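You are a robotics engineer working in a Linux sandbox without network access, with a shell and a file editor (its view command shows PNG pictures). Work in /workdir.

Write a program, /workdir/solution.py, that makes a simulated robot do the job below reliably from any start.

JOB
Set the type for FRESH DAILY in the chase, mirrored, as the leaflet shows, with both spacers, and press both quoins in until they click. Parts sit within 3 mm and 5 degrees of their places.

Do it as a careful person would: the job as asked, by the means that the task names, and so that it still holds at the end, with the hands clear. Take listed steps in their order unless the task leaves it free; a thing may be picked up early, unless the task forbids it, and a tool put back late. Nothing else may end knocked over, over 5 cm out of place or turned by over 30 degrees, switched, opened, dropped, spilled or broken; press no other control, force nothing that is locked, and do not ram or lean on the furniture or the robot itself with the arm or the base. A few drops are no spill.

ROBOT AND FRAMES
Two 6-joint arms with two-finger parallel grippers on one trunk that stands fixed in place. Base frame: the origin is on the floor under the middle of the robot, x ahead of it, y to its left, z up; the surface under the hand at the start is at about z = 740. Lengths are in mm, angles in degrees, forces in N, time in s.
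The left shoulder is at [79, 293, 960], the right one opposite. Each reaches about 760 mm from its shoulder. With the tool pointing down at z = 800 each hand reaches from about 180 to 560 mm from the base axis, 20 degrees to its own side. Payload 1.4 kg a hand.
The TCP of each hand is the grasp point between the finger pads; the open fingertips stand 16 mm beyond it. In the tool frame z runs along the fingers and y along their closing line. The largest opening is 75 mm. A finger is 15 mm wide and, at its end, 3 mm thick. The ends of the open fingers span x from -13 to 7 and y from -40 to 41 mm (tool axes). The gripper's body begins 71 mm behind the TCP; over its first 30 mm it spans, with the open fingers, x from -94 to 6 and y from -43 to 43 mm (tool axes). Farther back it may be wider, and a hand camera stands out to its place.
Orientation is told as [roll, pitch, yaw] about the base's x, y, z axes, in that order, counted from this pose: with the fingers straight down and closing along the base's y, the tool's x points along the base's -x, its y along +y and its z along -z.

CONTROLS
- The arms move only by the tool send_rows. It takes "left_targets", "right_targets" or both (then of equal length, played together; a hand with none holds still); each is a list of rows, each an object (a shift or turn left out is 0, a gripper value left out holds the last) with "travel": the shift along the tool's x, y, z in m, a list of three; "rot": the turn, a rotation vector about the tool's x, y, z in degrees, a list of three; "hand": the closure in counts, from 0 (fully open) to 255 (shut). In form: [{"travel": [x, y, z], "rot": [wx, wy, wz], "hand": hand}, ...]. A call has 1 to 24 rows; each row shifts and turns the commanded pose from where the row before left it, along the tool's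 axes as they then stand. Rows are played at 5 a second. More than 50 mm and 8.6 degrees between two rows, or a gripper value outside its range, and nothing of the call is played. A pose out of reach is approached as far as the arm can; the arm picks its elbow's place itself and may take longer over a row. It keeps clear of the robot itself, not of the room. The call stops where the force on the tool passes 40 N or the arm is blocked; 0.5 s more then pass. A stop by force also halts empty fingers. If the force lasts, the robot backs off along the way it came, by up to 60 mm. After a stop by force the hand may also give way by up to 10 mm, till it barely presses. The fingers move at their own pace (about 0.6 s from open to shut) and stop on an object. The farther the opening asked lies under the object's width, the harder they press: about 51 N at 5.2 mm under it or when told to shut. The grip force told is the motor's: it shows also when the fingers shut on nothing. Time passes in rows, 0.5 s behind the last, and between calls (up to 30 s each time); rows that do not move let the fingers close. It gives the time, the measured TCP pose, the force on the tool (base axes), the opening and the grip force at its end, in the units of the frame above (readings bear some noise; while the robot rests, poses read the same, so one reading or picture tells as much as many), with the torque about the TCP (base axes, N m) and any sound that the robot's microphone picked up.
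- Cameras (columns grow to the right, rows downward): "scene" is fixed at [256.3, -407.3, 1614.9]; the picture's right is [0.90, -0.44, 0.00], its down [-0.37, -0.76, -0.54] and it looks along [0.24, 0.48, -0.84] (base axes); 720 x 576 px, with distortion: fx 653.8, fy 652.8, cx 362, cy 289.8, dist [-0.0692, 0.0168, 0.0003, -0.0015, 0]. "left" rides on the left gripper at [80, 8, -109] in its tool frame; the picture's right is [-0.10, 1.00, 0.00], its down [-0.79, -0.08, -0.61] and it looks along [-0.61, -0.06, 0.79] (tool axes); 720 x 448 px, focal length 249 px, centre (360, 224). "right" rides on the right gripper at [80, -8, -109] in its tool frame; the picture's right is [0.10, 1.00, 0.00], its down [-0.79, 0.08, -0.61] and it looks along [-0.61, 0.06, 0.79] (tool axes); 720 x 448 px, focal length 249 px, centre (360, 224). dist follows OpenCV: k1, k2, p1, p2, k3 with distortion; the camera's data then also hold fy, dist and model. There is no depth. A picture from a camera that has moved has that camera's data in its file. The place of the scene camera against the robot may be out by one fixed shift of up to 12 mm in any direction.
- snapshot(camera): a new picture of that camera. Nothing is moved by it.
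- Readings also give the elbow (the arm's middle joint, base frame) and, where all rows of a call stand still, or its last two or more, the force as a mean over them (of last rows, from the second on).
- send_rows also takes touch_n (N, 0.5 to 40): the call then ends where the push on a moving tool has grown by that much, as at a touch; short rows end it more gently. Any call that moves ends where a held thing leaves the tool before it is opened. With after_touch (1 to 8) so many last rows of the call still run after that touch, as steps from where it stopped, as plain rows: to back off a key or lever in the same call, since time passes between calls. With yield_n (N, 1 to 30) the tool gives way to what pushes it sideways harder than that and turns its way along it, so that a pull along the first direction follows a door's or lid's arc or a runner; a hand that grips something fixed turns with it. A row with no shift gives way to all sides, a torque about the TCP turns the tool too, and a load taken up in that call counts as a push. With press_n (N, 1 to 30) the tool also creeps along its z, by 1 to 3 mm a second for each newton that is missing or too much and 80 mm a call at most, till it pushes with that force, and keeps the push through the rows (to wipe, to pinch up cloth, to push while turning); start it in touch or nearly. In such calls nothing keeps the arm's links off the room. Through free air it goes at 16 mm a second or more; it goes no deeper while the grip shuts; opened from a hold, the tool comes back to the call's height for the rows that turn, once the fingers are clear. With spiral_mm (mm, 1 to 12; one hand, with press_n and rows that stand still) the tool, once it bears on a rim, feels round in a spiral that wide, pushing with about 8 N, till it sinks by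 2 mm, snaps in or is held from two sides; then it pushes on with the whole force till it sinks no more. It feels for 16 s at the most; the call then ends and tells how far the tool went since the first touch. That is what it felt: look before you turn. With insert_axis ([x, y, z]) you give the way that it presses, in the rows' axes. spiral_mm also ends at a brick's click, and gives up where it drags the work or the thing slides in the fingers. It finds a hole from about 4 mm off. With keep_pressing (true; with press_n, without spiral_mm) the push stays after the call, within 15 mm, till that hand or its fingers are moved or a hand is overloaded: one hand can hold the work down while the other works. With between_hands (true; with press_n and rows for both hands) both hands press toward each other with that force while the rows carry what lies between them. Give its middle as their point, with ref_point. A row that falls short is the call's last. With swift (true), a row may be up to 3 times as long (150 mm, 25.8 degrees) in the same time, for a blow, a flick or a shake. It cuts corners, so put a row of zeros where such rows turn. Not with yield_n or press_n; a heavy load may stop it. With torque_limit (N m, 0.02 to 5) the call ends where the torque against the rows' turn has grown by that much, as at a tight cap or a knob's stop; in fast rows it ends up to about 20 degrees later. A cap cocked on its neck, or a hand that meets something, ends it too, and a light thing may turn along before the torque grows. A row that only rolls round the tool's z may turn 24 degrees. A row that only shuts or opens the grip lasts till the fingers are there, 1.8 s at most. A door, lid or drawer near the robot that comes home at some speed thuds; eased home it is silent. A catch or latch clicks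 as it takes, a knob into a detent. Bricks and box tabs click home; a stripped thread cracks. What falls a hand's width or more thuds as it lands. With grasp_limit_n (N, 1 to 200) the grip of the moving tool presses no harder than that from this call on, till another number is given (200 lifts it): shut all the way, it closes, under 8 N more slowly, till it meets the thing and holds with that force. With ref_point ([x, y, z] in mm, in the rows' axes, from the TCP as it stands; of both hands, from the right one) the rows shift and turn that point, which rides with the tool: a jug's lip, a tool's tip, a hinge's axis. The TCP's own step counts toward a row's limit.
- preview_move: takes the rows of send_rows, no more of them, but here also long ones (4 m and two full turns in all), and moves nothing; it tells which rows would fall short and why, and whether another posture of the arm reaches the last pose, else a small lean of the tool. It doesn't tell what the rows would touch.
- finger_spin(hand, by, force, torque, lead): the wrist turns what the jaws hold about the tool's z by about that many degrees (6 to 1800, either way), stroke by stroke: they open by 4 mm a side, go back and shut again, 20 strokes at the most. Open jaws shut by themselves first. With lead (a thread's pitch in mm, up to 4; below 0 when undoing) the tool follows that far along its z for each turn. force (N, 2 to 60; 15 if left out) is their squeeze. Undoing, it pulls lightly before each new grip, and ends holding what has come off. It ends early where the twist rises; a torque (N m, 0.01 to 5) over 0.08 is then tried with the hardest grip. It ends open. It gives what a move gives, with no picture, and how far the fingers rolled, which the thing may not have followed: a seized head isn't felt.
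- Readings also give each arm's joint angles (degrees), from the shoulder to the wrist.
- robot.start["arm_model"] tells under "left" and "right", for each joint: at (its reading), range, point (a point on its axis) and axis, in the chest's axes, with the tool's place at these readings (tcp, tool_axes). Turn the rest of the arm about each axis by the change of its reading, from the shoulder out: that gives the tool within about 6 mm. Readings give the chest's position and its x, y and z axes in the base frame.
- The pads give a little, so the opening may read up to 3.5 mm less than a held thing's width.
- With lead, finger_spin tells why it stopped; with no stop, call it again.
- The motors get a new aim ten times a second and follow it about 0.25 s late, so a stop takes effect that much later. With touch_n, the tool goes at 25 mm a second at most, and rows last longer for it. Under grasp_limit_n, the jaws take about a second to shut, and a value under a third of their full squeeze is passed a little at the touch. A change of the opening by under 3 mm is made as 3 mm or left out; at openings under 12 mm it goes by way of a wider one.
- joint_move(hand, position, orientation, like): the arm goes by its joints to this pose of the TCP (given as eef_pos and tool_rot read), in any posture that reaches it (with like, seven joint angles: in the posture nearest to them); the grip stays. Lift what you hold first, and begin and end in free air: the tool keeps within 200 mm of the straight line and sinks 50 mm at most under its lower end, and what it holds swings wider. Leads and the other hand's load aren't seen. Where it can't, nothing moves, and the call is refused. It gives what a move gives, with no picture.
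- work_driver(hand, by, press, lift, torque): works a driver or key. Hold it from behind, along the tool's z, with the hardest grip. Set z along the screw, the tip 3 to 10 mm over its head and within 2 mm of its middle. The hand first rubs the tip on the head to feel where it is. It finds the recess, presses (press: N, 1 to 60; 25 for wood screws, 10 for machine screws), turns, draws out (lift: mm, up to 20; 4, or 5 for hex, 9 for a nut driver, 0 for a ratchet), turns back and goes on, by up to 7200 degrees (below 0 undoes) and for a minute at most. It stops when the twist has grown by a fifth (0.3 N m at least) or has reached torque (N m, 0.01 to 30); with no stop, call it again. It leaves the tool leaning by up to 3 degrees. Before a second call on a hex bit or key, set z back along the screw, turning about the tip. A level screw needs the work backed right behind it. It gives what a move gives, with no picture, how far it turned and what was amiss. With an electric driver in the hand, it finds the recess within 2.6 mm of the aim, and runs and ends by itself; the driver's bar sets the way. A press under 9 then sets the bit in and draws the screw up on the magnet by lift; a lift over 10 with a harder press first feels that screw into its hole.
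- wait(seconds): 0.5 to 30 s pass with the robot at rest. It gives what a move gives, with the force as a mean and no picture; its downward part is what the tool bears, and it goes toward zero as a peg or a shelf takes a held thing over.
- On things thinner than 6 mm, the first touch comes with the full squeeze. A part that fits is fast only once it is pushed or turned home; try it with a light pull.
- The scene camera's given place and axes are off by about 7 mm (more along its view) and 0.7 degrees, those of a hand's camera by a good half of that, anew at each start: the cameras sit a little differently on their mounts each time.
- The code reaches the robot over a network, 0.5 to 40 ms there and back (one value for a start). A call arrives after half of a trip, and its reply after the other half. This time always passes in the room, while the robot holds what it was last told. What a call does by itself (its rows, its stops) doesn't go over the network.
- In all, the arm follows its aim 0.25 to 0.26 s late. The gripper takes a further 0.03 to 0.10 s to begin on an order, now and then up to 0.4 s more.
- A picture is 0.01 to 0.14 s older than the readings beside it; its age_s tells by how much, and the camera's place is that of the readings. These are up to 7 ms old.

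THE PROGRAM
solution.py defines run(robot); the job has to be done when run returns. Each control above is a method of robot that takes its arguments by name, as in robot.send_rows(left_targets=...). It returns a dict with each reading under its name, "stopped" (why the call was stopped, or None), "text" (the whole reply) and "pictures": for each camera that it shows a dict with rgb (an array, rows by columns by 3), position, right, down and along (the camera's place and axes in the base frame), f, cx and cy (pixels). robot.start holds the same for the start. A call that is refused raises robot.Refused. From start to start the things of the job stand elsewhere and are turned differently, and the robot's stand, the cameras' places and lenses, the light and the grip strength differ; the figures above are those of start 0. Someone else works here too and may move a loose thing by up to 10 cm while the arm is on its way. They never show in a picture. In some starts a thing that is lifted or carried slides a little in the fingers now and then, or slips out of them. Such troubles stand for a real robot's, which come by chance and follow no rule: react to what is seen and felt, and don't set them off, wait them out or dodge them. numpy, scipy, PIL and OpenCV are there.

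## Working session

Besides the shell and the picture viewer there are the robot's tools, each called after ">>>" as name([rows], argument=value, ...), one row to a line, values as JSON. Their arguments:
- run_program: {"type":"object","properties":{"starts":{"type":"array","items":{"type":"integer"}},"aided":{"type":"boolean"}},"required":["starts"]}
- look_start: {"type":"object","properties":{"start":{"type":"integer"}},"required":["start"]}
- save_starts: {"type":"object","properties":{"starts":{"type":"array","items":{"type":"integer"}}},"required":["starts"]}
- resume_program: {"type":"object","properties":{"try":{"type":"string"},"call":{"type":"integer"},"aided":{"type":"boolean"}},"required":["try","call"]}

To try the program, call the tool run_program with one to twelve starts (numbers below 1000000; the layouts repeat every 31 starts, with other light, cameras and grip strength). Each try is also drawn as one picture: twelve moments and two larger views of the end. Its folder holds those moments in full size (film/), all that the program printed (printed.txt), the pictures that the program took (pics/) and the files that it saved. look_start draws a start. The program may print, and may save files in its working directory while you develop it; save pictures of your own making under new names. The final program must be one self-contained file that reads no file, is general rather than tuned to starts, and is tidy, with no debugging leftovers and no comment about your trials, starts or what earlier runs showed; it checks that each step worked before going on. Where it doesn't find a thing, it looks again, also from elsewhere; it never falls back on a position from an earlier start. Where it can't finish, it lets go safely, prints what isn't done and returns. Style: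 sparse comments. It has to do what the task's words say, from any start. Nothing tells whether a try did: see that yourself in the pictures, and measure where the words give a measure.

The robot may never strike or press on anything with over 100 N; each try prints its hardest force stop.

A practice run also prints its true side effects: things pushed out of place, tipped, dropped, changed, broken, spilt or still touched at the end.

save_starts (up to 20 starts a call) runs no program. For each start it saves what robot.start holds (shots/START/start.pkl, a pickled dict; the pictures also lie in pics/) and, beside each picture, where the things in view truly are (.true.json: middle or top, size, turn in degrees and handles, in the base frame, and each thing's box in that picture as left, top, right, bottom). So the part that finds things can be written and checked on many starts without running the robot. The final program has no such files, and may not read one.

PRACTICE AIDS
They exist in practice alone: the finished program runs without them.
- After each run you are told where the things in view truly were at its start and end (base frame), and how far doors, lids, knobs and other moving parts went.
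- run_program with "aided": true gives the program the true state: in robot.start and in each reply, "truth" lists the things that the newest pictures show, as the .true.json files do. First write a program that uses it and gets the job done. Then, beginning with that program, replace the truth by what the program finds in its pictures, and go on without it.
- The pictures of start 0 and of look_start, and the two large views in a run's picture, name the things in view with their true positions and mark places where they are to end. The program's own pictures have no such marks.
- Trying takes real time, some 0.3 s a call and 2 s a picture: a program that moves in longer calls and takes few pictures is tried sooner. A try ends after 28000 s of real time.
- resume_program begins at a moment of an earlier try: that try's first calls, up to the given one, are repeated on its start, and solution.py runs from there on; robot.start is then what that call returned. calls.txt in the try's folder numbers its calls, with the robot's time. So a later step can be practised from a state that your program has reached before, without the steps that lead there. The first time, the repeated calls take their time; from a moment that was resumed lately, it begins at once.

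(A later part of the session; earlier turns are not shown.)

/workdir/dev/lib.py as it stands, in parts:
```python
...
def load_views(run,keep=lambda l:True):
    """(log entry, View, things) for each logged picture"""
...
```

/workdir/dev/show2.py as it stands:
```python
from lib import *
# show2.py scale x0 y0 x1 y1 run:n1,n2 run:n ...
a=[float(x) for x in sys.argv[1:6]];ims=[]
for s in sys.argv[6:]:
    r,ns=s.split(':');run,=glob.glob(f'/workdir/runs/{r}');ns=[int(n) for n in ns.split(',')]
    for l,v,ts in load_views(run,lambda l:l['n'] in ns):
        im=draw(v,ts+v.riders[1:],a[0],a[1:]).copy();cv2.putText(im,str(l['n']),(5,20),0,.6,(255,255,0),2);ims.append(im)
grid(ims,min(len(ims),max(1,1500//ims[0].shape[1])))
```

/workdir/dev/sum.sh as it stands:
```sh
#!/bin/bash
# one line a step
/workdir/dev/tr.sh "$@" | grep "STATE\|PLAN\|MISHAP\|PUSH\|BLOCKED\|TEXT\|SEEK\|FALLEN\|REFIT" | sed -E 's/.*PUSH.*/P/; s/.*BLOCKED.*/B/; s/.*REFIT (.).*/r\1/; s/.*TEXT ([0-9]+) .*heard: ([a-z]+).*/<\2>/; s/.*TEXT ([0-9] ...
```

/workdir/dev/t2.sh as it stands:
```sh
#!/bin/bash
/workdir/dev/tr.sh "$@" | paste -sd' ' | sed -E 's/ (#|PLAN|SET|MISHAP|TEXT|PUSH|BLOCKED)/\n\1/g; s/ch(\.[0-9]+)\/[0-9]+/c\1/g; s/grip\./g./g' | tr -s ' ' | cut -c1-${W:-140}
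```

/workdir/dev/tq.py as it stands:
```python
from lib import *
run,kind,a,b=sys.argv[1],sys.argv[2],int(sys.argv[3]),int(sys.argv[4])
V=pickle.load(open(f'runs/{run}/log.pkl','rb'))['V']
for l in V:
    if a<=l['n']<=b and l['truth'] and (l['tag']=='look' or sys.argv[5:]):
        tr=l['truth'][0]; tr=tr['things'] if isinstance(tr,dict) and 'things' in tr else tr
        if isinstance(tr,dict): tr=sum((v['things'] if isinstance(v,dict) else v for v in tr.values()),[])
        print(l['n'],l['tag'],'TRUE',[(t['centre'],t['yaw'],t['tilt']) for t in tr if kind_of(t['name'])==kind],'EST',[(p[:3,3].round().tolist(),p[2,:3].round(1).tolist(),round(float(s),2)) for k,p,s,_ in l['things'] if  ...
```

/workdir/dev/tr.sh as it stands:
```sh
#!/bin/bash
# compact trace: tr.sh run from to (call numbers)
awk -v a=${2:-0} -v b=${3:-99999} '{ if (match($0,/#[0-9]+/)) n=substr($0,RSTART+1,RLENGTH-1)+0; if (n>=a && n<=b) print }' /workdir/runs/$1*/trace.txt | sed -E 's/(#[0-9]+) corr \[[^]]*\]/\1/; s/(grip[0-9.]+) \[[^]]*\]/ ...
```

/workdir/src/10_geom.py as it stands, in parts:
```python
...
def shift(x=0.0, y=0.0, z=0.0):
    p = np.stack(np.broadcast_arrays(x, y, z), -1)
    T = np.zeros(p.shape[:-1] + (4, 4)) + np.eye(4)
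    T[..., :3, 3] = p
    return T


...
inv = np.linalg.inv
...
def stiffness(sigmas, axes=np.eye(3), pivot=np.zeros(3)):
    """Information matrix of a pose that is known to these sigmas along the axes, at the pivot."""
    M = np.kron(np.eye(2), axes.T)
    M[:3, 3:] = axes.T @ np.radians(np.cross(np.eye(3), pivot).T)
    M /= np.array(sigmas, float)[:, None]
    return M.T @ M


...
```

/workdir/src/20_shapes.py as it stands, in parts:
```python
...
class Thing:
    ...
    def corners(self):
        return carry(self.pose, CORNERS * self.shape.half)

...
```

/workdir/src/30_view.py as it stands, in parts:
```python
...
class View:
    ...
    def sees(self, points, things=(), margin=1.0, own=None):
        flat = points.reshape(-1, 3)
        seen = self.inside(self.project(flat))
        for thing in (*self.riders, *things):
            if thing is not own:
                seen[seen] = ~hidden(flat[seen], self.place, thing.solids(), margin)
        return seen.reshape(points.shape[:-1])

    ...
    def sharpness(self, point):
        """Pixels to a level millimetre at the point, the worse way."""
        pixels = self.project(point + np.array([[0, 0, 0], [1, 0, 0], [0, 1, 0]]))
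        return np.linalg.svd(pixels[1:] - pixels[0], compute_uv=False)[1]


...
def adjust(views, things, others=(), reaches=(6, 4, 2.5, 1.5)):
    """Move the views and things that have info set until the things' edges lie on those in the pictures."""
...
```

>>> run_program(starts=[34,57,54,55,60,63,38,39], aided=true)

```text
start 34: the program ran to its end; ended at 1149 s after 1047 calls; force stops 0; side effects: none; picture: runs/032_start34/film.png
truly, at the start (base frame, mm): letter f block middle [601.0, -206.0, 754.0], turned 85.0 degrees; letter r block middle [582.0, 275.0, 754.0], turned -88.0 degrees; letter e block middle [489.0, -245.0, 754.0], turned 123.0 degrees; letter s block middle [396.0, 43.0, 754.0], turned -80.0 degrees; letter h block middle [404.0, 120.0, 754.0], turned 132.0 degrees; letter d block middle [354.0, 308.0, 754.0], turned -113.0 degrees; letter a block middle [685.0, 243.0, 754.0], turned -154.0 degrees; letter i block middle [549.0, -270.0, 754.0], turned 141.0 degrees; letter l block middle [460.0, -15.0, 754.0], turned -72.0 degrees; letter y block middle [597.0, 200.0, 754.0], turned 66.0 degrees; long spacer middle [416.0, -147.0, 746.0], turned -178.0 degrees; short spacer middle [408.0, -42.0, 746.0], turned -171.0 degrees; spring quoin middle [496.0, -70.0, 749.0], turned 2.0 degrees; spring quoin middle [521.0, -144.0, 749.0], turned 75.0 degrees; letter t block middle [470.0, 207.0, 754.0], turned -96.0 degrees; letter p block middle [395.0, -198.0, 754.0], turned -90.0 degrees
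truly, at the end (base frame, mm): letter f block middle [618.0, -63.0, 762.0], turned -90.0 degrees; letter r block middle [618.0, -39.0, 762.0], turned -90.0 degrees; letter e block middle [618.0, -14.0, 762.0], turned -90.0 degrees; letter s block middle [618.0, 10.0, 762.0], turned -90.0 degrees; letter h block middle [618.0, 37.0, 762.0], turned 90.0 degrees; letter d block middle [562.0, -61.0, 762.0], turned -90.0 degrees; letter a block middle [562.0, -32.0, 762.0], turned -90.0 degrees; letter i block middle [564.0, -10.0, 762.0], turned 90.0 degrees; letter l block middle [563.0, 9.0, 762.0], turned -90.0 degrees; letter y block middle [562.0, 35.0, 762.0], turned -90.0 degrees; long spacer middle [591.0, -9.0, 754.0], turned -90.0 degrees; short spacer middle [590.0, -81.0, 754.0], turned 90.0 degrees; spring quoin middle [567.0, -98.0, 760.0], turned 90.0 degrees; spring quoin middle [613.0, -98.0, 760.0], turned 90.0 degrees; letter p block middle [395.0, -198.0, 754.0], turned -90.0 degrees; letter t block middle [470.0, 207.0, 754.0], turned -96.0 degrees
cpu 100

start 57: the program ran to its end; ended at 1094 s after 1039 calls; force stops 0; side effects: none; picture: runs/032_start57/film.png
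truly, at the start (base frame, mm): letter f block middle [416.0, -130.0, 754.0], turned -65.0 degrees; letter r block middle [681.0, 172.0, 754.0], turned -57.0 degrees; letter e block middle [530.0, -166.0, 754.0], turned -133.0 degrees; letter s block middle [560.0, 99.0, 754.0], turned 82.0 degrees; letter h block middle [680.0, -52.0, 754.0], turned 135.0 degrees; letter d block middle [454.0, 92.0, 754.0], turned -55.0 degrees; letter a block middle [397.0, 94.0, 754.0], turned 0.0 degrees; letter i block middle [527.0, -224.0, 754.0], turned 51.0 degrees; letter l block middle [539.0, 175.0, 754.0], turned -91.0 degrees; letter y block middle [693.0, 89.0, 754.0], turned -41.0 degrees; long spacer middle [435.0, -25.0, 746.0], turned -112.0 degrees; short spacer middle [505.0, -8.0, 746.0], turned -5.0 degrees; spring quoin middle [468.0, 149.0, 749.0], turned 121.0 degrees; spring quoin middle [469.0, -171.0, 749.0], turned -11.0 degrees; letter p block middle [395.0, -198.0, 754.0], turned -90.0 degrees; letter t block middle [470.0, 207.0, 754.0], turned -96.0 degrees
truly, at the end (base frame, mm): letter f block middle [618.0, -63.0, 762.0], turned -90.0 degrees; letter r block middle [618.0, -39.0, 762.0], turned -90.0 degrees; letter e block middle [618.0, -14.0, 762.0], turned -90.0 degrees; letter s block middle [618.0, 10.0, 762.0], turned 90.0 degrees; letter h block middle [618.0, 37.0, 762.0], turned 90.0 degrees; letter d block middle [564.0, -60.0, 762.0], turned -90.0 degrees; letter a block middle [564.0, -32.0, 762.0], turned -90.0 degrees; letter i block middle [563.0, -10.0, 762.0], turned 90.0 degrees; letter l block middle [564.0, 9.0, 762.0], turned -90.0 degrees; letter y block middle [563.0, 35.0, 762.0], turned -90.0 degrees; long spacer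 middle [591.0, -8.0, 754.0], turned -90.0 degrees; short spacer middle [590.0, -81.0, 754.0], turned -90.0 degrees; spring quoin middle [567.0, -98.0, 760.0], turned -90.0 degrees; spring quoin middle [613.0, -98.0, 760.0], turned -90.0 degrees; letter p block middle [395.0, -198.0, 754.0], turned -90.0 degrees; letter t block middle [470.0, 207.0, 754.0], turned -96.0 degrees
cpu 103

start 54: the program ran to its end; ended at 1211 s after 1198 calls; force stops 0; side effects: none; picture: runs/032_start54/film.png
truly, at the start (base frame, mm): letter f block middle [432.0, -79.0, 754.0], turned 28.0 degrees; letter r block middle [659.0, 93.0, 754.0], turned -109.0 degrees; letter e block middle [676.0, -85.0, 754.0], turned -20.0 degrees; letter s block middle [541.0, 225.0, 754.0], turned 28.0 degrees; letter h block middle [362.0, 128.0, 754.0], turned 159.0 degrees; letter d block middle [473.0, 109.0, 754.0], turned 29.0 degrees; letter a block middle [394.0, 253.0, 754.0], turned -151.0 degrees; letter i block middle [653.0, -243.0, 754.0], turned 98.0 degrees; letter l block middle [492.0, -98.0, 754.0], turned -85.0 degrees; letter y block middle [619.0, 194.0, 754.0], turned -97.0 degrees; long spacer middle [502.0, -195.0, 746.0], turned -10.0 degrees; short spacer middle [381.0, 21.0, 746.0], turned 141.0 degrees; spring quoin middle [522.0, -263.0, 749.0], turned -147.0 degrees; spring quoin middle [351.0, -146.0, 749.0], turned -85.0 degrees; letter t block middle [470.0, 207.0, 754.0], turned -96.0 degrees; letter p block middle [395.0, -198.0, 754.0], turned -90.0 degrees
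truly, at the end (base frame, mm): letter f block middle [618.0, -63.0, 762.0], turned -90.0 degrees; letter r block middle [618.0, -39.0, 762.0], turned -90.0 degrees; letter e block middle [618.0, -14.0, 762.0], turned -90.0 degrees; letter s block middle [618.0, 10.0, 762.0], turned 90.0 degrees; letter h block middle [618.0, 36.0, 762.0], turned -90.0 degrees; letter d block middle [564.0, -61.0, 762.0], turned -90.0 degrees; letter a block middle [562.0, -32.0, 762.0], turned -90.0 degrees; letter i block middle [562.0, -10.0, 762.0], turned 90.0 degrees; letter l block middle [562.0, 9.0, 762.0], turned -90.0 degrees; letter y block middle [563.0, 36.0, 762.0], turned -90.0 degrees; long spacer middle [591.0, -9.0, 754.0], turned 90.0 degrees; short spacer middle [590.0, -81.0, 754.0], turned 90.0 degrees; spring quoin middle [567.0, -98.0, 760.0], turned -89.0 degrees; spring quoin middle [613.0, -98.0, 760.0], turned -90.0 degrees; letter p block middle [395.0, -198.0, 754.0], turned -90.0 degrees; letter t block middle [470.0, 207.0, 754.0], turned -96.0 degrees
Trying again: short spacer would not go in
cpu 91

start 55: the program ran to its end; ended at 1095 s after 1016 calls; force stops 0; side effects: none; picture: runs/032_start55/film.png
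truly, at the start (base frame, mm): letter f block middle [708.0, -267.0, 754.0], turned -74.0 degrees; letter r block middle [387.0, 219.0, 754.0], turned -37.0 degrees; letter e block middle [508.0, 23.0, 754.0], turned 150.0 degrees; letter s block middle [431.0, 119.0, 754.0], turned 136.0 degrees; letter h block middle [576.0, 182.0, 754.0], turned 80.0 degrees; letter d block middle [570.0, 254.0, 754.0], turned 107.0 degrees; letter a block middle [371.0, 21.0, 754.0], turned 69.0 degrees; letter i block middle [430.0, 22.0, 754.0], turned 85.0 degrees; letter l block middle [519.0, 88.0, 754.0], turned -22.0 degrees; letter y block middle [647.0, 149.0, 754.0], turned -24.0 degrees; long spacer middle [403.0, -130.0, 746.0], turned 14.0 degrees; short spacer middle [569.0, -272.0, 746.0], turned 82.0 degrees; spring quoin middle [520.0, -176.0, 749.0], turned -49.0 degrees; spring quoin middle [503.0, -99.0, 749.0], turned 25.0 degrees; letter p block middle [395.0, -198.0, 754.0], turned -90.0 degrees; letter t block middle [470.0, 207.0, 754.0], turned -96.0 degrees
truly, at the end (base frame, mm): letter f block middle [618.0, -63.0, 762.0], turned -90.0 degrees; letter r block middle [618.0, -39.0, 762.0], turned -90.0 degrees; letter e block middle [618.0, -14.0, 762.0], turned -90.0 degrees; letter s block middle [618.0, 10.0, 762.0], turned 90.0 degrees; letter h block middle [618.0, 37.0, 762.0], turned 90.0 degrees; letter d block middle [562.0, -60.0, 762.0], turned -90.0 degrees; letter a block middle [564.0, -32.0, 762.0], turned -90.0 degrees; letter i block middle [563.0, -9.0, 762.0], turned 90.0 degrees; letter l block middle [563.0, 9.0, 762.0], turned -90.0 degrees; letter y block middle [562.0, 36.0, 762.0], turned -90.0 degrees; long spacer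 middle [591.0, -8.0, 754.0], turned -90.0 degrees; short spacer middle [591.0, -81.0, 754.0], turned 90.0 degrees; spring quoin middle [567.0, -98.0, 760.0], turned -90.0 degrees; spring quoin middle [613.0, -98.0, 760.0], turned 90.0 degrees; letter p block middle [395.0, -198.0, 754.0], turned -90.0 degrees; green work t-shirt middle [635.0, 603.0, 781.0], its own corners (two of the hem, then the upper outer ends) [[499.0, 647.0, 742.0], [635.0, 621.0, 741.0], [549.0, 526.0, 743.0], [565.0, 682.0, 741.0]], the middle of its top edge [774.0, 594.0, 749.0], 13% lying open
cpu 81

start 60: the program ran to its end; ended at 1112 s after 1062 calls; force stops 0; side effects: none; picture: runs/032_start60/film.png
truly, at the start (base frame, mm): letter f block middle [518.0, -232.0, 754.0], turned 30.0 degrees; letter r block middle [684.0, -1.0, 754.0], turned -6.0 degrees; letter e block middle [446.0, -237.0, 754.0], turned -146.0 degrees; letter s block middle [383.0, 163.0, 754.0], turned -130.0 degrees; letter h block middle [471.0, -98.0, 754.0], turned -92.0 degrees; letter d block middle [403.0, 22.0, 754.0], turned -104.0 degrees; letter a block middle [577.0, 163.0, 754.0], turned -166.0 degrees; letter i block middle [669.0, -199.0, 754.0], turned -18.0 degrees; letter l block middle [575.0, 246.0, 754.0], turned 117.0 degrees; letter y block middle [645.0, 129.0, 754.0], turned 95.0 degrees; long spacer middle [506.0, 27.0, 746.0], turned -154.0 degrees; short spacer middle [482.0, -343.0, 746.0], turned 50.0 degrees; spring quoin middle [364.0, -175.0, 749.0], turned 86.0 degrees; spring quoin middle [359.0, -364.0, 749.0], turned -157.0 degrees; letter p block middle [395.0, -298.0, 754.0], turned -90.0 degrees; letter t block middle [470.0, 107.0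, 754.0], turned -96.0 degrees
truly, at the end (base frame, mm): letter f block middle [618.0, -163.0, 762.0], turned -90.0 degrees; letter r block middle [618.0, -139.0, 762.0], turned -90.0 degrees; letter e block middle [618.0, -114.0, 762.0], turned -90.0 degrees; letter s block middle [618.0, -90.0, 762.0], turned 90.0 degrees; letter h block middle [618.0, -63.0, 762.0], turned -90.0 degrees; letter d block middle [563.0, -160.0, 762.0], turned -90.0 degrees; letter a block middle [562.0, -132.0, 762.0], turned -90.0 degrees; letter i block middle [562.0, -110.0, 762.0], turned 90.0 degrees; letter l block middle [562.0, -91.0, 762.0], turned -90.0 degrees; letter y block middle [564.0, -65.0, 762.0], turned -90.0 degrees; long spacer middle [591.0, -108.0, 754.0], turned -90.0 degrees; short spacer middle [590.0, -181.0, 754.0], turned 90.0 degrees; spring quoin middle [613.0, -198.0, 760.0], turned 89.0 degrees; spring quoin middle [567.0, -198.0, 760.0], turned 89.0 degrees; letter p block middle [395.0, -298.0, 754.0], turned -90.0 degrees; green work t-shirt middle [635.0, 503.0, 781.0], its own corners (two of the hem, then the upper outer ends) [[499.0, 547.0, 742.0], [635.0, 521.0, 741.0], [549.0, 426.0, 743.0], [565.0, 581.0, 741.0]], the middle of its top edge [774.0, 494.0, 749.0], 13% lying open
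cpu 68

start 63: the program ran to its end; ended at 1088 s after 973 calls; force stops 0; side effects: none; picture: runs/032_start63/film.png
truly, at the start (base frame, mm): letter f block middle [454.0, -251.0, 754.0], turned -113.0 degrees; letter r block middle [433.0, 247.0, 754.0], turned -179.0 degrees; letter e block middle [514.0, -252.0, 754.0], turned -137.0 degrees; letter s block middle [374.0, -200.0, 754.0], turned 8.0 degrees; letter h block middle [508.0, -136.0, 754.0], turned -159.0 degrees; letter d block middle [577.0, 21.0, 754.0], turned -12.0 degrees; letter a block middle [382.0, 20.0, 754.0], turned 165.0 degrees; letter i block middle [591.0, -283.0, 754.0], turned 96.0 degrees; letter l block middle [539.0, 192.0, 754.0], turned 157.0 degrees; letter y block middle [528.0, 256.0, 754.0], turned -40.0 degrees; long spacer middle [435.0, -357.0, 746.0], turned -18.0 degrees; short spacer middle [414.0, 144.0, 746.0], turned -174.0 degrees; spring quoin middle [453.0, -78.0, 749.0], turned -70.0 degrees; spring quoin middle [549.0, -339.0, 749.0], turned -100.0 degrees; letter p block middle [395.0, -298.0, 754.0], turned -90.0 degrees; letter t block middle [470.0, 107.0, 754.0], turned -96.0 degrees
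truly, at the end (base frame, mm): letter f block middle [618.0, -163.0, 762.0], turned -90.0 degrees; letter r block middle [618.0, -139.0, 762.0], turned -90.0 degrees; letter e block middle [618.0, -114.0, 762.0], turned -90.0 degrees; letter s block middle [618.0, -90.0, 762.0], turned -90.0 degrees; letter h block middle [618.0, -64.0, 762.0], turned -90.0 degrees; letter d block middle [562.0, -160.0, 762.0], turned -90.0 degrees; letter a block middle [562.0, -132.0, 762.0], turned -90.0 degrees; letter i block middle [562.0, -110.0, 762.0], turned 90.0 degrees; letter l block middle [563.0, -91.0, 762.0], turned -90.0 degrees; letter y block middle [562.0, -65.0, 762.0], turned -90.0 degrees; long spacer middle [591.0, -108.0, 754.0], turned -90.0 degrees; short spacer middle [590.0, -181.0, 754.0], turned -90.0 degrees; spring quoin middle [613.0, -198.0, 760.0], turned 90.0 degrees; spring quoin middle [567.0, -198.0, 760.0], turned -91.0 degrees; letter p block middle [395.0, -298.0, 754.0], turned -90.0 degrees; green work t-shirt middle [635.0, 503.0, 781.0], its own corners (two of the hem, then the upper outer ends) [[499.0, 547.0, 742.0], [635.0, 521.0, 741.0], [549.0, 426.0, 743.0], [565.0, 581.0, 741.0]], the middle of its top edge [774.0, 494.0, 749.0], 13% lying open
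cpu 77

start 38: the program ran to its end; ended at 980 s after 903 calls; force stops 0; side effects: none; picture: runs/032_start38/film.png
truly, at the start (base frame, mm): letter f block middle [376.0, 72.0, 754.0], turned -132.0 degrees; letter r block middle [554.0, 259.0, 754.0], turned 72.0 degrees; letter e block middle [471.0, -158.0, 754.0], turned 151.0 degrees; letter s block middle [441.0, 170.0, 754.0], turned 46.0 degrees; letter h block middle [269.0, 182.0, 754.0], turned 148.0 degrees; letter d block middle [301.0, -21.0, 754.0], turned 64.0 degrees; letter a block middle [578.0, 59.0, 754.0], turned -131.0 degrees; letter i block middle [459.0, -219.0, 754.0], turned 168.0 degrees; letter l block middle [448.0, 262.0, 754.0], turned -19.0 degrees; letter y block middle [343.0, 164.0, 754.0], turned 94.0 degrees; long spacer middle [362.0, -77.0, 746.0], turned 172.0 degrees; short spacer middle [371.0, 358.0, 746.0], turned -2.0 degrees; spring quoin middle [298.0, 44.0, 749.0], turned 38.0 degrees; spring quoin middle [381.0, -199.0, 749.0], turned -120.0 degrees; letter t block middle [370.0, 257.0, 754.0], turned -96.0 degrees; letter p block middle [295.0, -148.0, 754.0], turned -90.0 degrees
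truly, at the end (base frame, mm): letter f block middle [518.0, -13.0, 762.0], turned -90.0 degrees; letter r block middle [518.0, 11.0, 762.0], turned -90.0 degrees; letter d block middle [464.0, -11.0, 762.0], turned -90.0 degrees; letter a block middle [463.0, 18.0, 762.0], turned -90.0 degrees; long spacer middle [491.0, 41.0, 754.0], turned 90.0 degrees; short spacer middle [491.0, -31.0, 754.0], turned -90.0 degrees; spring quoin middle [513.0, -48.0, 760.0], turned -90.0 degrees; spring quoin middle [467.0, -48.0, 760.0], turned -90.0 degrees; letter t block middle [370.0, 257.0, 754.0], turned -96.0 degrees; letter p block middle [295.0, -148.0, 754.0], turned -90.0 degrees; green work t-shirt middle [535.0, 653.0, 781.0], its own corners (two of the hem, then the upper outer ends) [[399.0, 697.0, 742.0], [535.0, 671.0, 741.0], [449.0, 576.0, 743.0], [465.0, 731.0, 741.0]], the middle of its top edge [674.0, 644.0, 749.0], 13% lying open
Trying again: stopped in row 7 (left hand): the held thing left the tool; the commanded pose is now the measured one
Trying again: a pose was out of reach
cpu 58

start 39: the program ran to its end; ended at 974 s after 921 calls; force stops 0; side effects: none; picture: runs/032_start39/film.png
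truly, at the start (base frame, mm): letter f block middle [440.0, -274.0, 754.0], turned 47.0 degrees; letter r block middle [381.0, 164.0, 754.0], turned 18.0 degrees; letter e block middle [356.0, -138.0, 754.0], turned 155.0 degrees; letter s block middle [347.0, -202.0, 754.0], turned -76.0 degrees; letter h block middle [431.0, 223.0, 754.0], turned -130.0 degrees; letter d block middle [615.0, 97.0, 754.0], turned -80.0 degrees; letter a block middle [315.0, -41.0, 754.0], turned 41.0 degrees; letter i block middle [530.0, -366.0, 754.0], turned -29.0 degrees; letter l block middle [320.0, 124.0, 754.0], turned 17.0 degrees; letter y block middle [641.0, 47.0, 754.0], turned 86.0 degrees; long spacer middle [436.0, -151.0, 746.0], turned -59.0 degrees; short spacer middle [427.0, -27.0, 746.0], turned 34.0 degrees; spring quoin middle [426.0, -339.0, 749.0], turned -51.0 degrees; spring quoin middle [609.0, -369.0, 749.0], turned -71.0 degrees; letter p block middle [345.0, -298.0, 754.0], turned -90.0 degrees; green work t-shirt middle [585.0, 503.0, 781.0], its own corners (two of the hem, then the upper outer ends) [[449.0, 547.0, 742.0], [585.0, 521.0, 741.0], [499.0, 426.0, 743.0], [515.0, 582.0, 741.0]], the middle of its top edge [724.0, 494.0, 749.0], 13% lying open
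truly, at the end (base frame, mm): letter f block middle [568.0, -163.0, 762.0], turned -90.0 degrees; letter r block middle [568.0, -139.0, 762.0], turned -90.0 degrees; letter e block middle [568.0, -114.0, 762.0], turned -90.0 degrees; letter s block middle [568.0, -90.0, 762.0], turned -90.0 degrees; letter h block middle [568.0, -63.0, 762.0], turned 90.0 degrees; letter d block middle [512.0, -160.0, 762.0], turned -90.0 degrees; letter a block middle [514.0, -132.0, 762.0], turned -90.0 degrees; letter i block middle [514.0, -110.0, 762.0], turned 90.0 degrees; letter l block middle [513.0, -91.0, 762.0], turned -90.0 degrees; letter y block middle [513.0, -65.0, 762.0], turned -90.0 degrees; long spacer middle [541.0, -108.0, 754.0], turned -90.0 degrees; short spacer middle [539.0, -181.0, 754.0], turned -90.0 degrees; spring quoin middle [563.0, -198.0, 760.0], turned -89.0 degrees; spring quoin middle [517.0, -198.0, 760.0], turned -90.0 degrees; letter p block middle [345.0, -298.0, 754.0], turned -90.0 degrees; green work t-shirt middle [585.0, 503.0, 781.0], its own corners (two of the hem, then the upper outer ends) [[449.0, 547.0, 742.0], [585.0, 521.0, 741.0], [499.0, 426.0, 743.0], [515.0, 582.0, 741.0]], the middle of its top edge [724.0, 494.0, 749.0], 13% lying open
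Trying again: Y is no longer where it was
cpu 61
```

View /workdir/runs/032_start38/film.png

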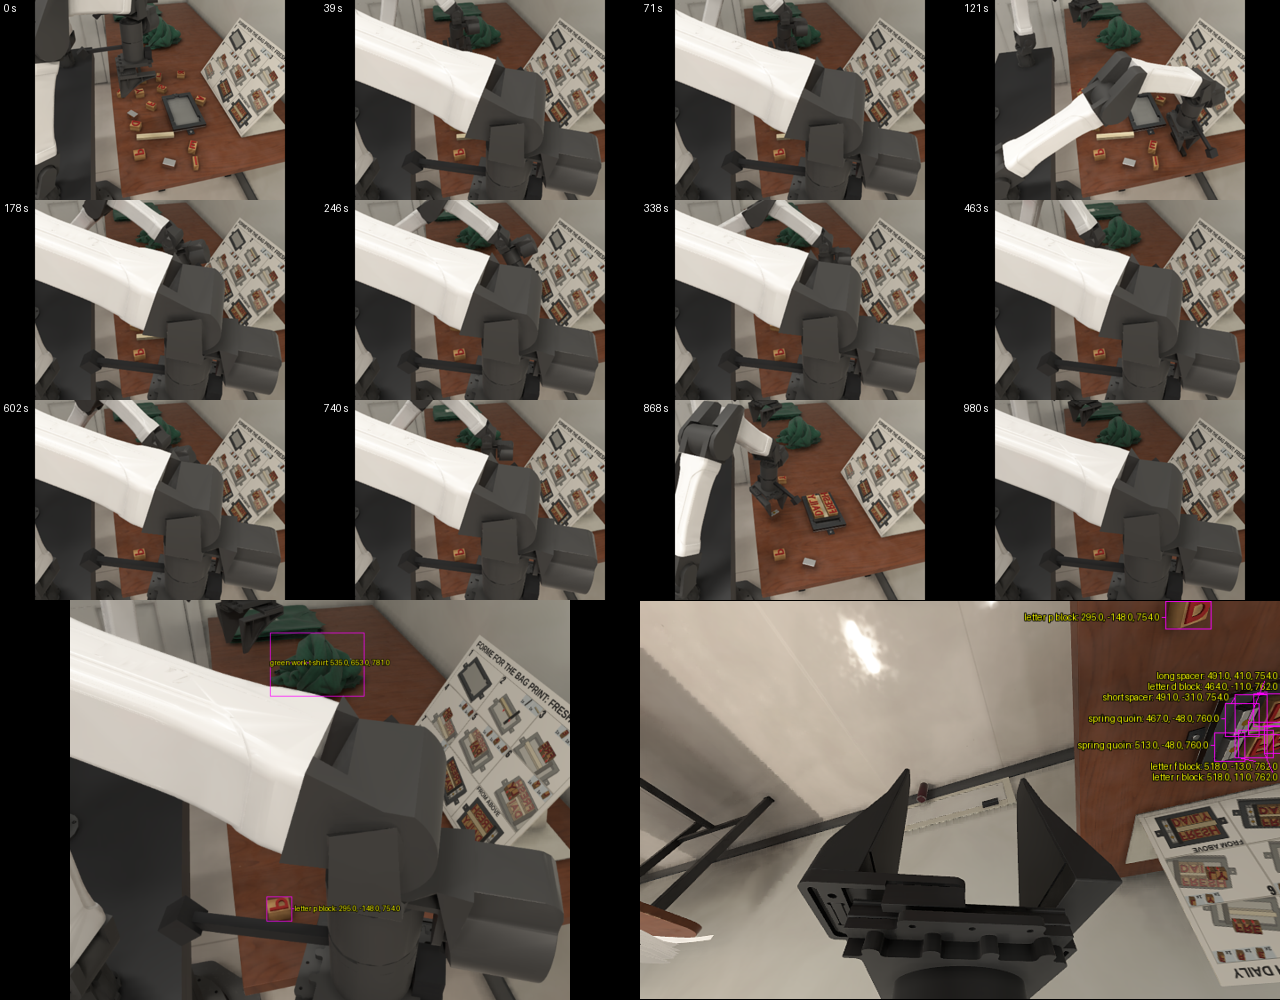

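```bash
cd /workdir; W=200 dev/sum.sh 032_start38; W=170 dev/sum.sh 032_start54 | head -12;  W=170 dev/sum.sh 032_start39 | grep -A3 "no longer"
```

```text
2 
22 
22 short spacer lw14 20>20 373,365>493,-25 <36 stopped in row 7 (lhand): the held thing lthe tool; the comman> !! play stopped in row 7 (lhand): the held thing lthe t 
43 
43 short spacer lw14 20>20 392,345>493,-25 
60 short spacer lw13 -30>60/40 392,345>570,-170 ; rw14 10>10 570,-170>493,-25 
90 short spacer rw14 10>10 567,-163>493,-25 
94 short spacer rw14 10>10 566,-154>493,-25 B SEEK-SEAT s True 
153 P 
175 long spacer lw18 10>10/4 363,-71>493,47 rs SEEK-SEAT l True 
221 ASIDE A lw30 34>34 580,65>590,170 
246 F rw22 20>20 379,79>520,-7 
280 R lw36 -20>-20 556,264>520,17 
316 E rw36 0>0 474,-152>370,10 ; lw36 -20>-20 370,10>520,42 
346 E lw36 -20>-20 366,7>520,42 
390 S lw36 -20>-20 444,176>520,66 
423 H lw36 -10>-10 272,188>520,93 
481 P rl 
499 D rw27 10>10 303,-14>465,-4 
539 A lw30 27>27 587,169>465,24 rA 
605 I rw36 20>20 462,-212>465,47 rA 
643 L lw36 10>10 451,268>465,65 
681 Y lw36 -10>-10 346,170>465,92 
715 P rE rS 
733 quoin lw38 41>-37/12 299,49>300,50 ; rw38 10>10 300,50>516,-41 <736 None ["lhand out of reach, approached as far as the arm can: row 2> !! play a pose was out of reach 
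741 quoin lw24 0>0 298,48>300,50 ; rw38 41>-37/12 300,50>300,50 ; rw38 10>10 300,50>516,-41 
764 quoin rw38 41>-37/12 296,52>300,50 ; rw38 10>10 300,50>516,-41 
793 quoin rw38 10>10 306,45>516,-41 P P <snap> P rD 
842 quoin rw38 -30>48/12 383,-192>450,-130 ; rw18 10>10 450,-130>469,-41 
865 quoin rw18 10>10 446,-132>469,-41 P <snap> P 
899

2 
22 short spacer rw14 20>20 377,23>586,-77 
26 
26 short spacer rw14 20>20 397,86>586,-77 B B B B B B B !! step short spacer would not go in 
175 short spacer rw14 19/1>19 580,-78>586,-77 B B B B rs SEEK-SEAT s False 
309 short spacer rw14 26/6>20 593,-78>586,-77 SEEK-SEAT s True 
363 long spacer rw18 0>0 499,-190>400,30 ; rw18 -20>-20/8 400,30>586,-4 
394 long spacer rw18 -20>-20/8 401,31>586,-4 SEEK-SEAT l True 
433 ASIDE R lw26 41>41 655,96>410,60 
469 F rw22 34>34 428,-75>614,-59 
504 R rw26 41>41 411,59>614,-35 
702 Y rw36 -10>-10 398,-132>493,-60 !! step Y is no longer where it was 
714 
714 Y rw36 -10>-10 339,-98>493,-60 
754 quoin rw38 41>-37/12 432,-341>400,-250 ; rw38 -20>-20 400,-250>557,-189 
```

```bash
cd /workdir && dev/t2.sh 032_start54 26 100 | cut -c1-190; python3 dev/tq.py 032_start54 "short spacer" 26 330 | head -70
```

```text
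#26 look right t=42 corr [1.5 -2 -.6 -.4 -.2 -.2] L8 F8 s8 c9 n 14 STATE 26 STATE 26
PLAN short spacer right w14 tilt 20/0>20/0 from [397.8 86.1 746.5] to [586.7 -77.7 754.5] 
#29 look right t=46 corr [2.4 -3.8 -2 -.1 -.1 .1] D7 H8 s6 c9 n 14 
#33 c.86 jog [0 0 0 -.8 -.3 -.2] [0 -.1 0 -1 -.3 -.2] 
#35 c.87 steer miss .3 [-.5 -.1 1.2 -.2 .1 .2] 
#37 c.81 steer miss .6 [-.6 -.5 .6 -.2 .1 .3] 
#41 look right t=58 corr [-2 2.1 1 .4 0 .1] q5 L9 Y7 R6 T3 c9 n 14 g.53 at [6.1 -54.7 46 .1 2.4 -.4] 
#43 c.91 g.63 at [.3 -55.6 13.4 -.3 .5 -.4] jog [0 -.5 0 0 -.5 -.3] [-.1 -.1 .2 -.3 -.6 -.4] 
#45 c.91 g.68 at [.4 -53.9 14 .1 .4 .2] steer miss 1.2 [-.4 .5 4 -.1 -.4 -.2] jog [0 0 0 -.3 -.2 .2] [0 0 0 0 -.1 .2] 
#47 c.91 g.64 at [.2 -53.2 14 .2 .4 0] jog [0 0 0 -.3 0 0] [0 0 0 -.7 0 0] 
#49 c.92 g.66 at [2.7 -52 15.2 .5 -.4 -.1] jog [0 0 0 .3 0 -.1] [0 0 0 .1 -.1 -.2] 
#51 c.92 g.60 at [2.4 -52.1 15.3 .4 -.4 .1] jog [0 0 0 .2 0 0] [0 0 0 .3 .1 0] 
#53 c.91 g.62 at [1.3 -52.6 14.9 .3 -.2 .1] jog [0 1 0 0 0 .] [.1 .4 0 -.1 0 0] 
#55 c.90 g.67 at [.8 -52.8 12.8 .2 .2 .1] jog [0 .7 0 0 0 0] [0 0 0 0 -.1 0] 
#57 c.91 g.69 at [.8 -52.7 12.7 .2 .2 .1] jog [0 .8 0 0 0 0] [-.1 .1 0 -.1 .1 0] 
#59 c.91 g.69 at [1.1 -52.7 12.7 .2 .1 .1] 
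BLOCKED [2.5 .4 -1.5 0 .5 0] 8 jog [0 -.3 0 0 0 0] [-.1 -.3 .1 -.2 0 0] jog [0 -.3 0 0 0 0] [0 0 0 -.1 0 0] jog [0 -.3 0 0 0 0] [.1 0 -.1 0 
#65 c.92 g.62 at [3.4 -51.4 17 .5 -.7 0] jog [0 -.2 0 1.2 -.1 .1] [0 -.1 0 1.2 -.1 .1] 
#67 c.91 g.47 at [-1.1 -53.3 15.8 .1 .4 -.1] jog [0 1 0 0 0 .] [-.1 .4 0 .1 0 0] 
#69 c.91 g.64 at [-2.5 -53.8 13.4 0 .6 0] jog [0 0 0 -.2 0 .1] [0 -.2 0 0 0 0] 
#71 c.91 g.60 at [-2.4 -53.7 13.5 0 .5 0] jog [0 0 0 -.2 0 0] [0 0 0 -.1 0 -.1] 
#73 c.91 g.66 at [-2 -53.5 13.5 .1 .5 0] jog [0 .7 0 0 0 0] [0 .2 0 -.1 0 0] 
#75 c.90 g.61 at [-2 -53.5 13.2 0 .5 0] jog [0 .8 0 0 0 0] [.1 0 0 0 0 .1] 
#77 c.90 g.60 at [-2 -53.4 13.3 0 .4 0] 
BLOCKED [3.6 .4 -2.1 .2 .4 .1] 11 jog [0 -.3 0 0 0 0] [0 -.2 0 .1 0 0] jog [0 -.3 0 0 0 0] [0 0 0 0 0 .] jog [0 -.3 0 0 0 0] [0 -.4 0 0 0 0]
#81 c.92 g.58 at [-.8 -52.8 17.6 .2 .2 0] jog [0 0 0 .2 0 0] [0 0 0 .3 0 0] 
#83 c.93 g.50 at [-2 -53.2 17.2 .1 .3 0] jog [0 1 0 0 0 .] [.1 .6 0 -.1 0 0] 
#85 c.91 g.46 at [-3.4 -53.6 13.2 -.1 .3 0] jog [0 0 0 0 0 .] [0 -.1 0 0 0 0] 
#87 c.90 g.60 at [-3.3 -53.6 13.4 -.1 .1 -.1] jog [0 .7 0 0 0 0] [0 .1 0 0 0 0] 
#89 c.92 g.60 at [-3.3 -53.5 13.4 -.1 -.1 -.1] jog [0 .8 0 0 0 0] [0 .5 -.5 0 0 0] 
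#91 c.91 g.54 at [-1.9 -52.9 12.7 0 -.3 -.1] 
BLOCKED [3.6 .4 -2.1 .2 .4 .1] 12 jog [0 -.3 0 0 0 0] [0 -.2 -.2 .2 .1 0] jog [0 -.3 0 0 0 0] [-.1 0 0 0 0 0] jog [0 -.3 0 0 0 0] [.1 0 0 0 
#97 c.93 g.65 at [3.7 -50.5 20.5 .4 -.8 -.1] jog [0 -.2 0 1.3 0 0] [0 0 .1 1.9 0 0] 
#99 c.93 g.53 at [-3.7 -53.8 18.1 -.5 .9 -.2] jog [0 0 0 -.6 0 -.1] [0 0 -.3 -.2 0 -.1]
26 look TRUE [([406.0, 97.0, 746.0], 141.0, 0)] EST [([398.0, 86.0, 746.0], [0.0, 0.0, 1.0], 0.76)]
29 look TRUE [([406.0, 97.0, 746.0], 141.0, 0)] EST [([394.0, 89.0, 746.0], [0.0, -0.0, 1.0], 0.57)]
41 look TRUE [([602.0, -83.0, 797.0], 90.0, 0)] EST []
175 look TRUE [([590.0, -82.0, 802.0], 90.0, 2)] EST []
177 look TRUE [([591.0, -77.0, 798.0], 90.0, 2)] EST []
306 look TRUE [([596.0, -83.0, 760.0], 91.0, 7)] EST [([586.0, -79.0, 754.0], [0.0, 0.0, 1.0], 0.49)]
309 look TRUE [([596.0, -83.0, 760.0], 91.0, 7)] EST [([586.0, -79.0, 754.0], [0.0, 0.0, 1.0], 0.18)]
312 look TRUE [([596.0, -83.0, 760.0], 91.0, 7)] EST [([592.0, -79.0, 760.0], [0.1, 0.0, 1.0], 0.76)]
328 look TRUE [([592.0, -79.0, 803.0], 90.0, 1)] EST []
```

```bash
cd /workdir && python3 dev/show2.py 2 220 0 520 448 032_start54:29,41,177 >/dev/null 2>&1; python3 -c "
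from PIL import Image; print(Image.open('dev/a.png').size)"
```

```text
(1200, 1792)
```

View /workdir/dev/a.png

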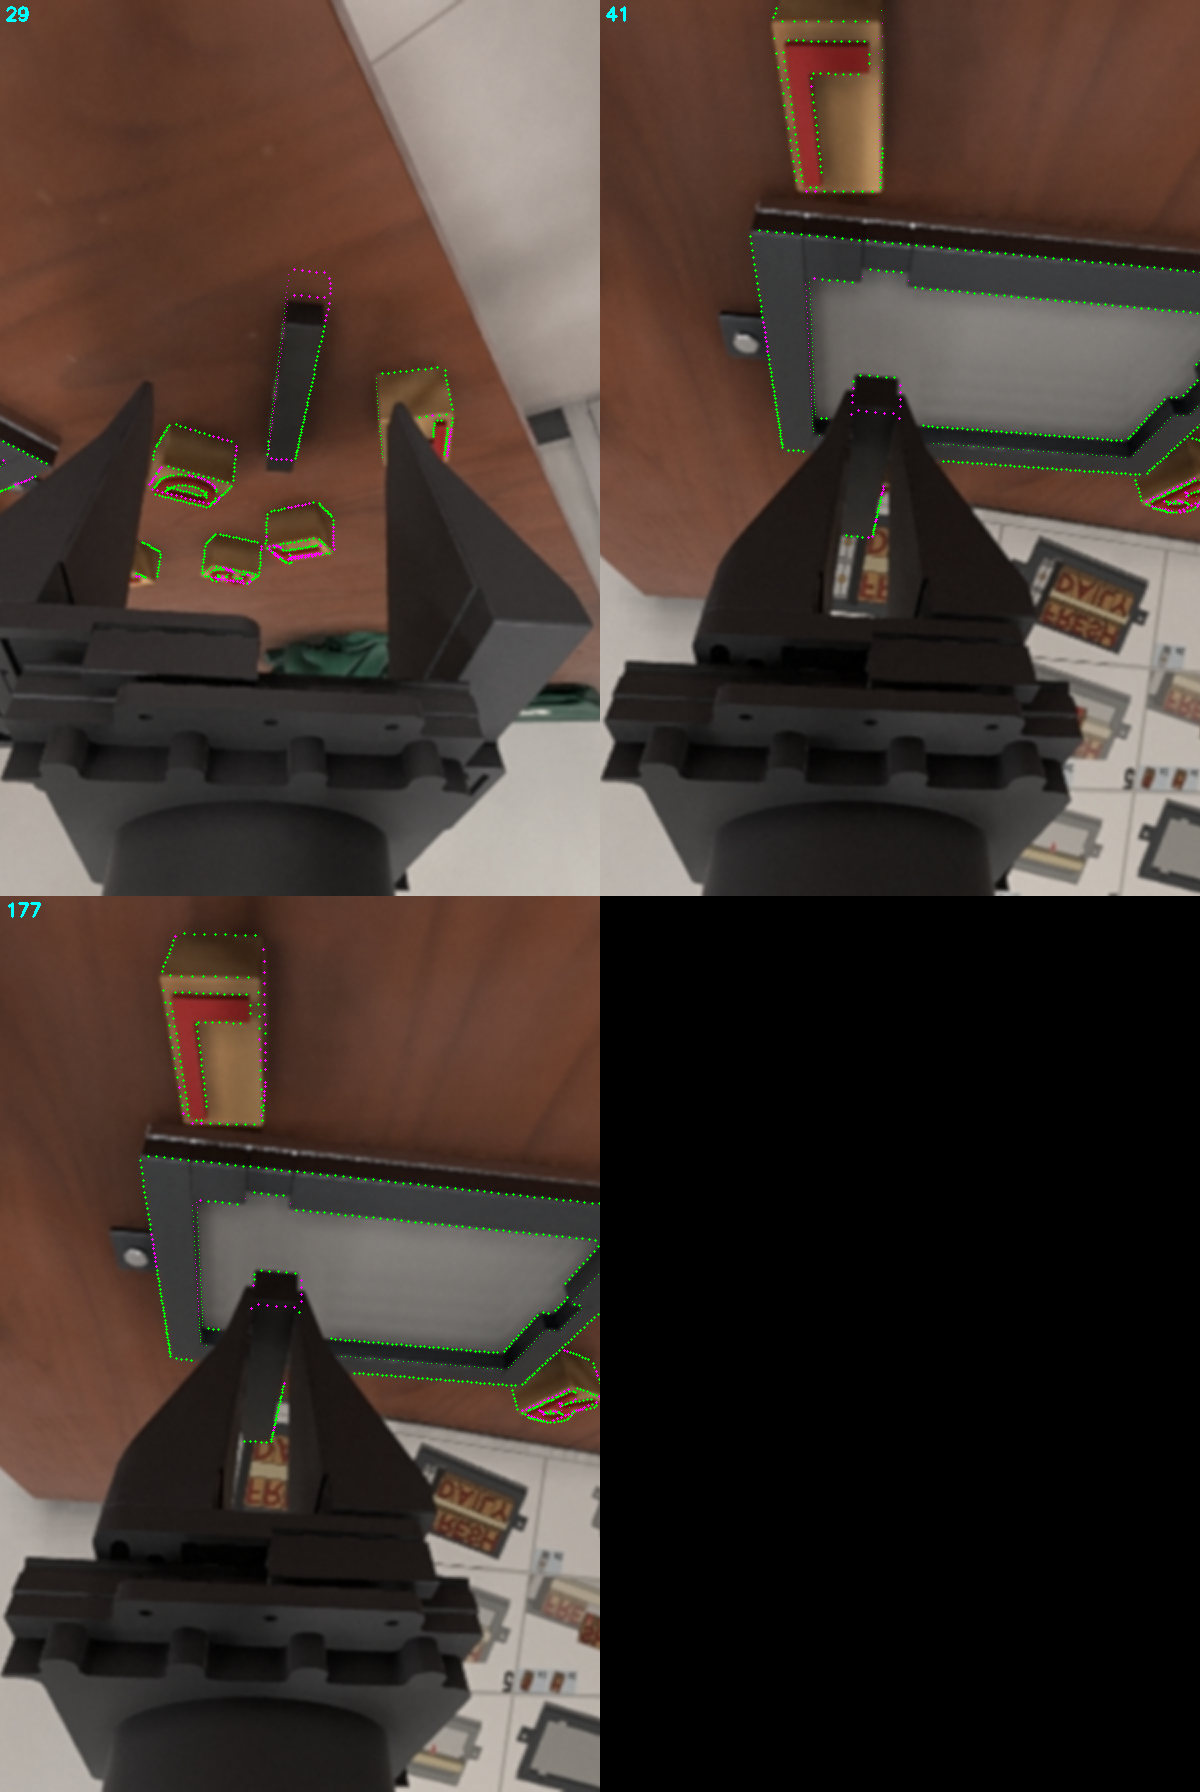

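```bash
cd /workdir && cat > dev/tends2.py <<'E'
from lib import *
for l,v,ts in load_views('runs/032_start54',lambda l:l['n'] in (26,29)):
    bar=next(t for t in ts if t.kind=='short spacer')
    print(l['n'],bar.place,v.sharpness(bar.place),v.sees(bar.corners()).mean(),[(s,n) for k,T,s,n in l['things'] if k=='short spacer'])
    start,along=bar.pose,np.eye(3)[0]
    for offset in range(-18,19,3):
        bar.pose=start@shift(*offset*along); bar.info=stiffness(0.01+np.r_[3*along,0,0,0],start[:3,:3])
        adjust([v],[bar],ts,(4,2,1.5)); a=(inv(start)@bar.pose)[:3,3],round(bar.support,2),round(bar.seen)
        bar.pose=start@shift(*offset*along); bar.info=stiffness([3,1,.01,.01,.01,1.5],start[:3,:3])
        adjust([v],[bar],ts,(4,2,1.5)); print(offset,*a,'|',(inv(start)@bar.pose)[:3,3],round(bar.support,2),round(bar.seen))
E
python3 dev/tends2.py; sed -n '/^class Outline/,/^def adjust/p' src/30_view.py; grep -n "def bar_shape" -A14 src/20_shapes.py
```

```text
26 [397.8   86.14 746.45] 0.5117251668784694 1.0 [(np.float64(0.7601707058167633), np.float64(47.19372914733023))]
-18 [-18.12   0.    -0.  ] 0.45 53 | [-18.14   0.04  -0.  ] 0.45 52
-15 [-15.12   0.    -0.  ] 0.46 52 | [-15.11  -0.    -0.  ] 0.46 51
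-12 [-11.95  -0.    -0.  ] 0.46 51 | [-11.95  -0.03   0.  ] 0.47 50
-9 [-8.98 -0.   -0.  ] 0.49 50 | [-9.04 -0.04 -0.  ] 0.49 50
-6 [-5.94 -0.   -0.  ] 0.5 49 | [-6.02 -0.02 -0.  ] 0.51 49
-3 [-0.23 -0.    0.  ] 0.76 47 | [-0.23 -0.    0.  ] 0.75 47
0 [ 0.02 -0.   -0.  ] 0.76 47 | [0.02 0.01 0.  ] 0.76 47
3 [ 0.45 -0.   -0.  ] 0.75 47 | [ 0.45 -0.01 -0.  ] 0.75 47
6 [ 2.33  0.   -0.  ] 0.66 47 | [ 2.24  0.01 -0.  ] 0.69 47
9 [ 8.37 -0.   -0.  ] 0.53 45 | [ 8.31 -0.03 -0.  ] 0.53 46
12 [15.29 -0.    0.  ] 0.56 43 | [15.27 -0.04  0.  ] 0.57 44
15 [15.58 -0.    0.  ] 0.57 43 | [15.57 -0.04  0.  ] 0.57 44
18 [15.79 -0.   -0.  ] 0.57 43 | [15.79 -0.05 -0.  ] 0.57 44
29 [394.31  88.92 746.45] 0.7811342771287334 1.0 [(np.float64(0.5727052434896376), np.float64(56.79697400942256))]
-18 [-17.9   0.    0. ] 0.46 61 | [-17.88  -0.     0.  ] 0.45 61
-15 [-14.93   0.     0.  ] 0.46 60 | [-15.     0.03   0.  ] 0.48 60
-12 [-11.97   0.     0.  ] 0.47 59 | [-11.98   0.02   0.  ] 0.47 59
-9 [-8.93  0.    0.  ] 0.49 59 | [-8.95  0.02  0.  ] 0.49 59
-6 [-5.95  0.    0.  ] 0.54 58 | [-5.96  0.03  0.  ] 0.54 58
-3 [-2.97  0.    0.  ] 0.53 58 | [-2.95  0.02  0.  ] 0.54 57
0 [0. 0. 0.] 0.57 57 | [0.   0.01 0.  ] 0.57 57
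3 [3.01 0.   0.  ] 0.58 56 | [3.14 0.02 0.  ] 0.6 56
6 [ 5.96 -0.   -0.  ] 0.59 55 | [5.97 0.02 0.  ] 0.59 55
9 [12.08  0.    0.  ] 0.81 53 | [12.09  0.03  0.  ] 0.81 53
12 [12.19  0.    0.  ] 0.82 53 | [12.18  0.03  0.  ] 0.81 53
15 [12.31  0.   -0.  ] 0.82 53 | [12.31  0.02 -0.  ] 0.82 53
18 [17.42  0.    0.  ] 0.63 52 | [17.44  0.01 -0.  ] 0.63 52
class Outline:
    """The edges of one thing that one view shows."""

    def __init__(self, view, thing, others):
        self.view, self.thing = view, thing
        shape, R = thing.shape, thing.pose[:3, :3]
        points = carry(thing.pose, shape.points)
        facing = np.einsum("nfk,nk->nf", shape.normals, (view.place - points) @ R) > 0
        case = facing @ [1, 2] - 1
        upward = shape.normals @ R[2]
        rows = np.arange(len(points))
        face = np.where(case == 2, upward.argmax(1), case)
        weight = np.where(case < 0, 0, shape.weights[rows, case])
        weight[(case == 2) & (upward.max(1) < 0.7)] = 0
        if thing.kind == "quoin":
            weight[upward[rows, face] < 0.3] *= 0.3  # its upright faces mirror the table
        keep = weight > 0
        if thing not in view.riders:
            keep[keep] = ~hidden(points[keep], view.place, thing.solids(), -0.3)
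            keep[keep] = view.sees(points[keep], filter(self.may_hide, others), own=thing)
        elif thing.kind == "short spacer":
            keep[keep] = view.sees(points[keep], margin=1.2, own=thing)  # it is as dark as the fingers
        points, rows, face, weight = points[keep], rows[keep], face[keep], weight[keep]
        self.points, self.tangents, self.material = shape.points[rows], shape.tangents[rows], shape.material[rows]
        self.crease = case[rows] == 2
        pixels = view.project(points)
        run = view.project(points + self.tangents @ R.T) - pixels
        normal = unit(run)[:, ::-1] * [1, -1]
        first, second = (((view.project(points + 0.1 * shape.across[rows, f] @ R.T) - pixels) * normal).sum(1) * 10
                         for f in (face, 1 - face))
        self.outward = -np.sign(first)
        narrow = np.where(self.crease, np.minimum(abs(first), abs(second)), abs(first))
        clear = np.where((self.material == RED) | (thing in view.riders), 1, 0.1 + 0.9 * ramp(narrow, 1.5, 4))
        self.weight = weight * clear * np.minimum(1, norm(run))

    def may_hide(self, other):
        a, b = self.thing.place - self.view.place, other.place - self.view.place
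        reach = norm(self.thing.shape.half) / norm(a) + norm(other.shape.half) / norm(b)
        return norm(unit(a) - unit(b)) < 1.1 * reach

    def lay(self):
        """Where the edges should be in the picture, and which way they run."""
        pixels = self.view.project(carry(self.thing.pose, self.points))
        run = unit(self.view.project(carry(self.thing.pose, self.points + 0.1 * self.tangents)) - pixels)
        self.normal = run[:, ::-1] * [1, -1] * self.outward[:, None]
        return pixels, run

    def search(self, reach):
        """Find each edge in the picture within so many pixels of where it should be."""
        pixels, run = self.lay()
        offsets = np.arange(-reach - 2, reach + 2.1, 0.5)
        line = pixels[:, None] + self.normal[:, None] * offsets[:, None]
        profile = sum(sample(self.view.image, line + run[:, None] * along) for along in (-1.5, -0.5, 0.5, 1.5)) / 4
        contrast = profile @ CONTRAST.T
        slope = norm(contrast[:, 4:-2] - contrast[:, 2:-4])
        like = np.zeros(profile.shape[:2])
        for material in np.unique(self.material):
            like[self.material == material] = likeness(tones(profile[self.material == material]), material)
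        light = np.log(contrast[..., 0] + 0.1)
        step = np.where(self.crease[:, None], (light[:, :-8] - light[:, 8:]) * (0.2 + like[:, :-8]),
                        like[:, :-8] - like[:, 8:] + 0.15 * like[:, :-8])
        before, peak, after = slope[:, :-2], slope[:, 1:-1], slope[:, 2:]
        quality = (peak >= before) * (peak > after) * np.sqrt(peak / (contrast[:, 4:-4, 0] + 0.3)) * np.clip(step, 0, 0.7)
        best = np.arange(len(pixels)), np.argmax(quality * np.exp(-(offsets[4:-4] / reach) ** 2), 1)
        before, peak, after = before[best], peak[best], after[best]
        offset = offsets[4:-4][best[1]] + np.clip(0.25 * (after - before) / (2 * peak - before - after + 1e-6), -1, 1)
        self.found = pixels + self.normal * offset[:, None]
        self.trust = ramp(quality[best], 0.02, 0.2)

    def misses(self, points):
        return ((self.view.project(points) - self.found) * self.normal).sum(-1)


def adjust(views, things, others=(), reaches=(6, 4, 2.5, 1.5)):
108:def bar_shape(half, material, bevel=0.08):
109-    shape = Shape(half, "xyz")
110-    return shape.add_box(-shape.half, shape.half, material, 0.6, bevel)
111-
112-
113-BOSS = 1.5
114-
115-
116-def quoin_shape():
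117-    shape = Shape((19, 9, 12), "z")
118-    return shape.add_box(-shape.half, shape.half - BOSS * UP, BRIGHT, 1, 0.08)
119-
120-
121-BED, RIM = 8.0, 18.0
122-CHASE_OUT, CHASE_IN = (62.2, 95.4), (46.33, 79.45)
```

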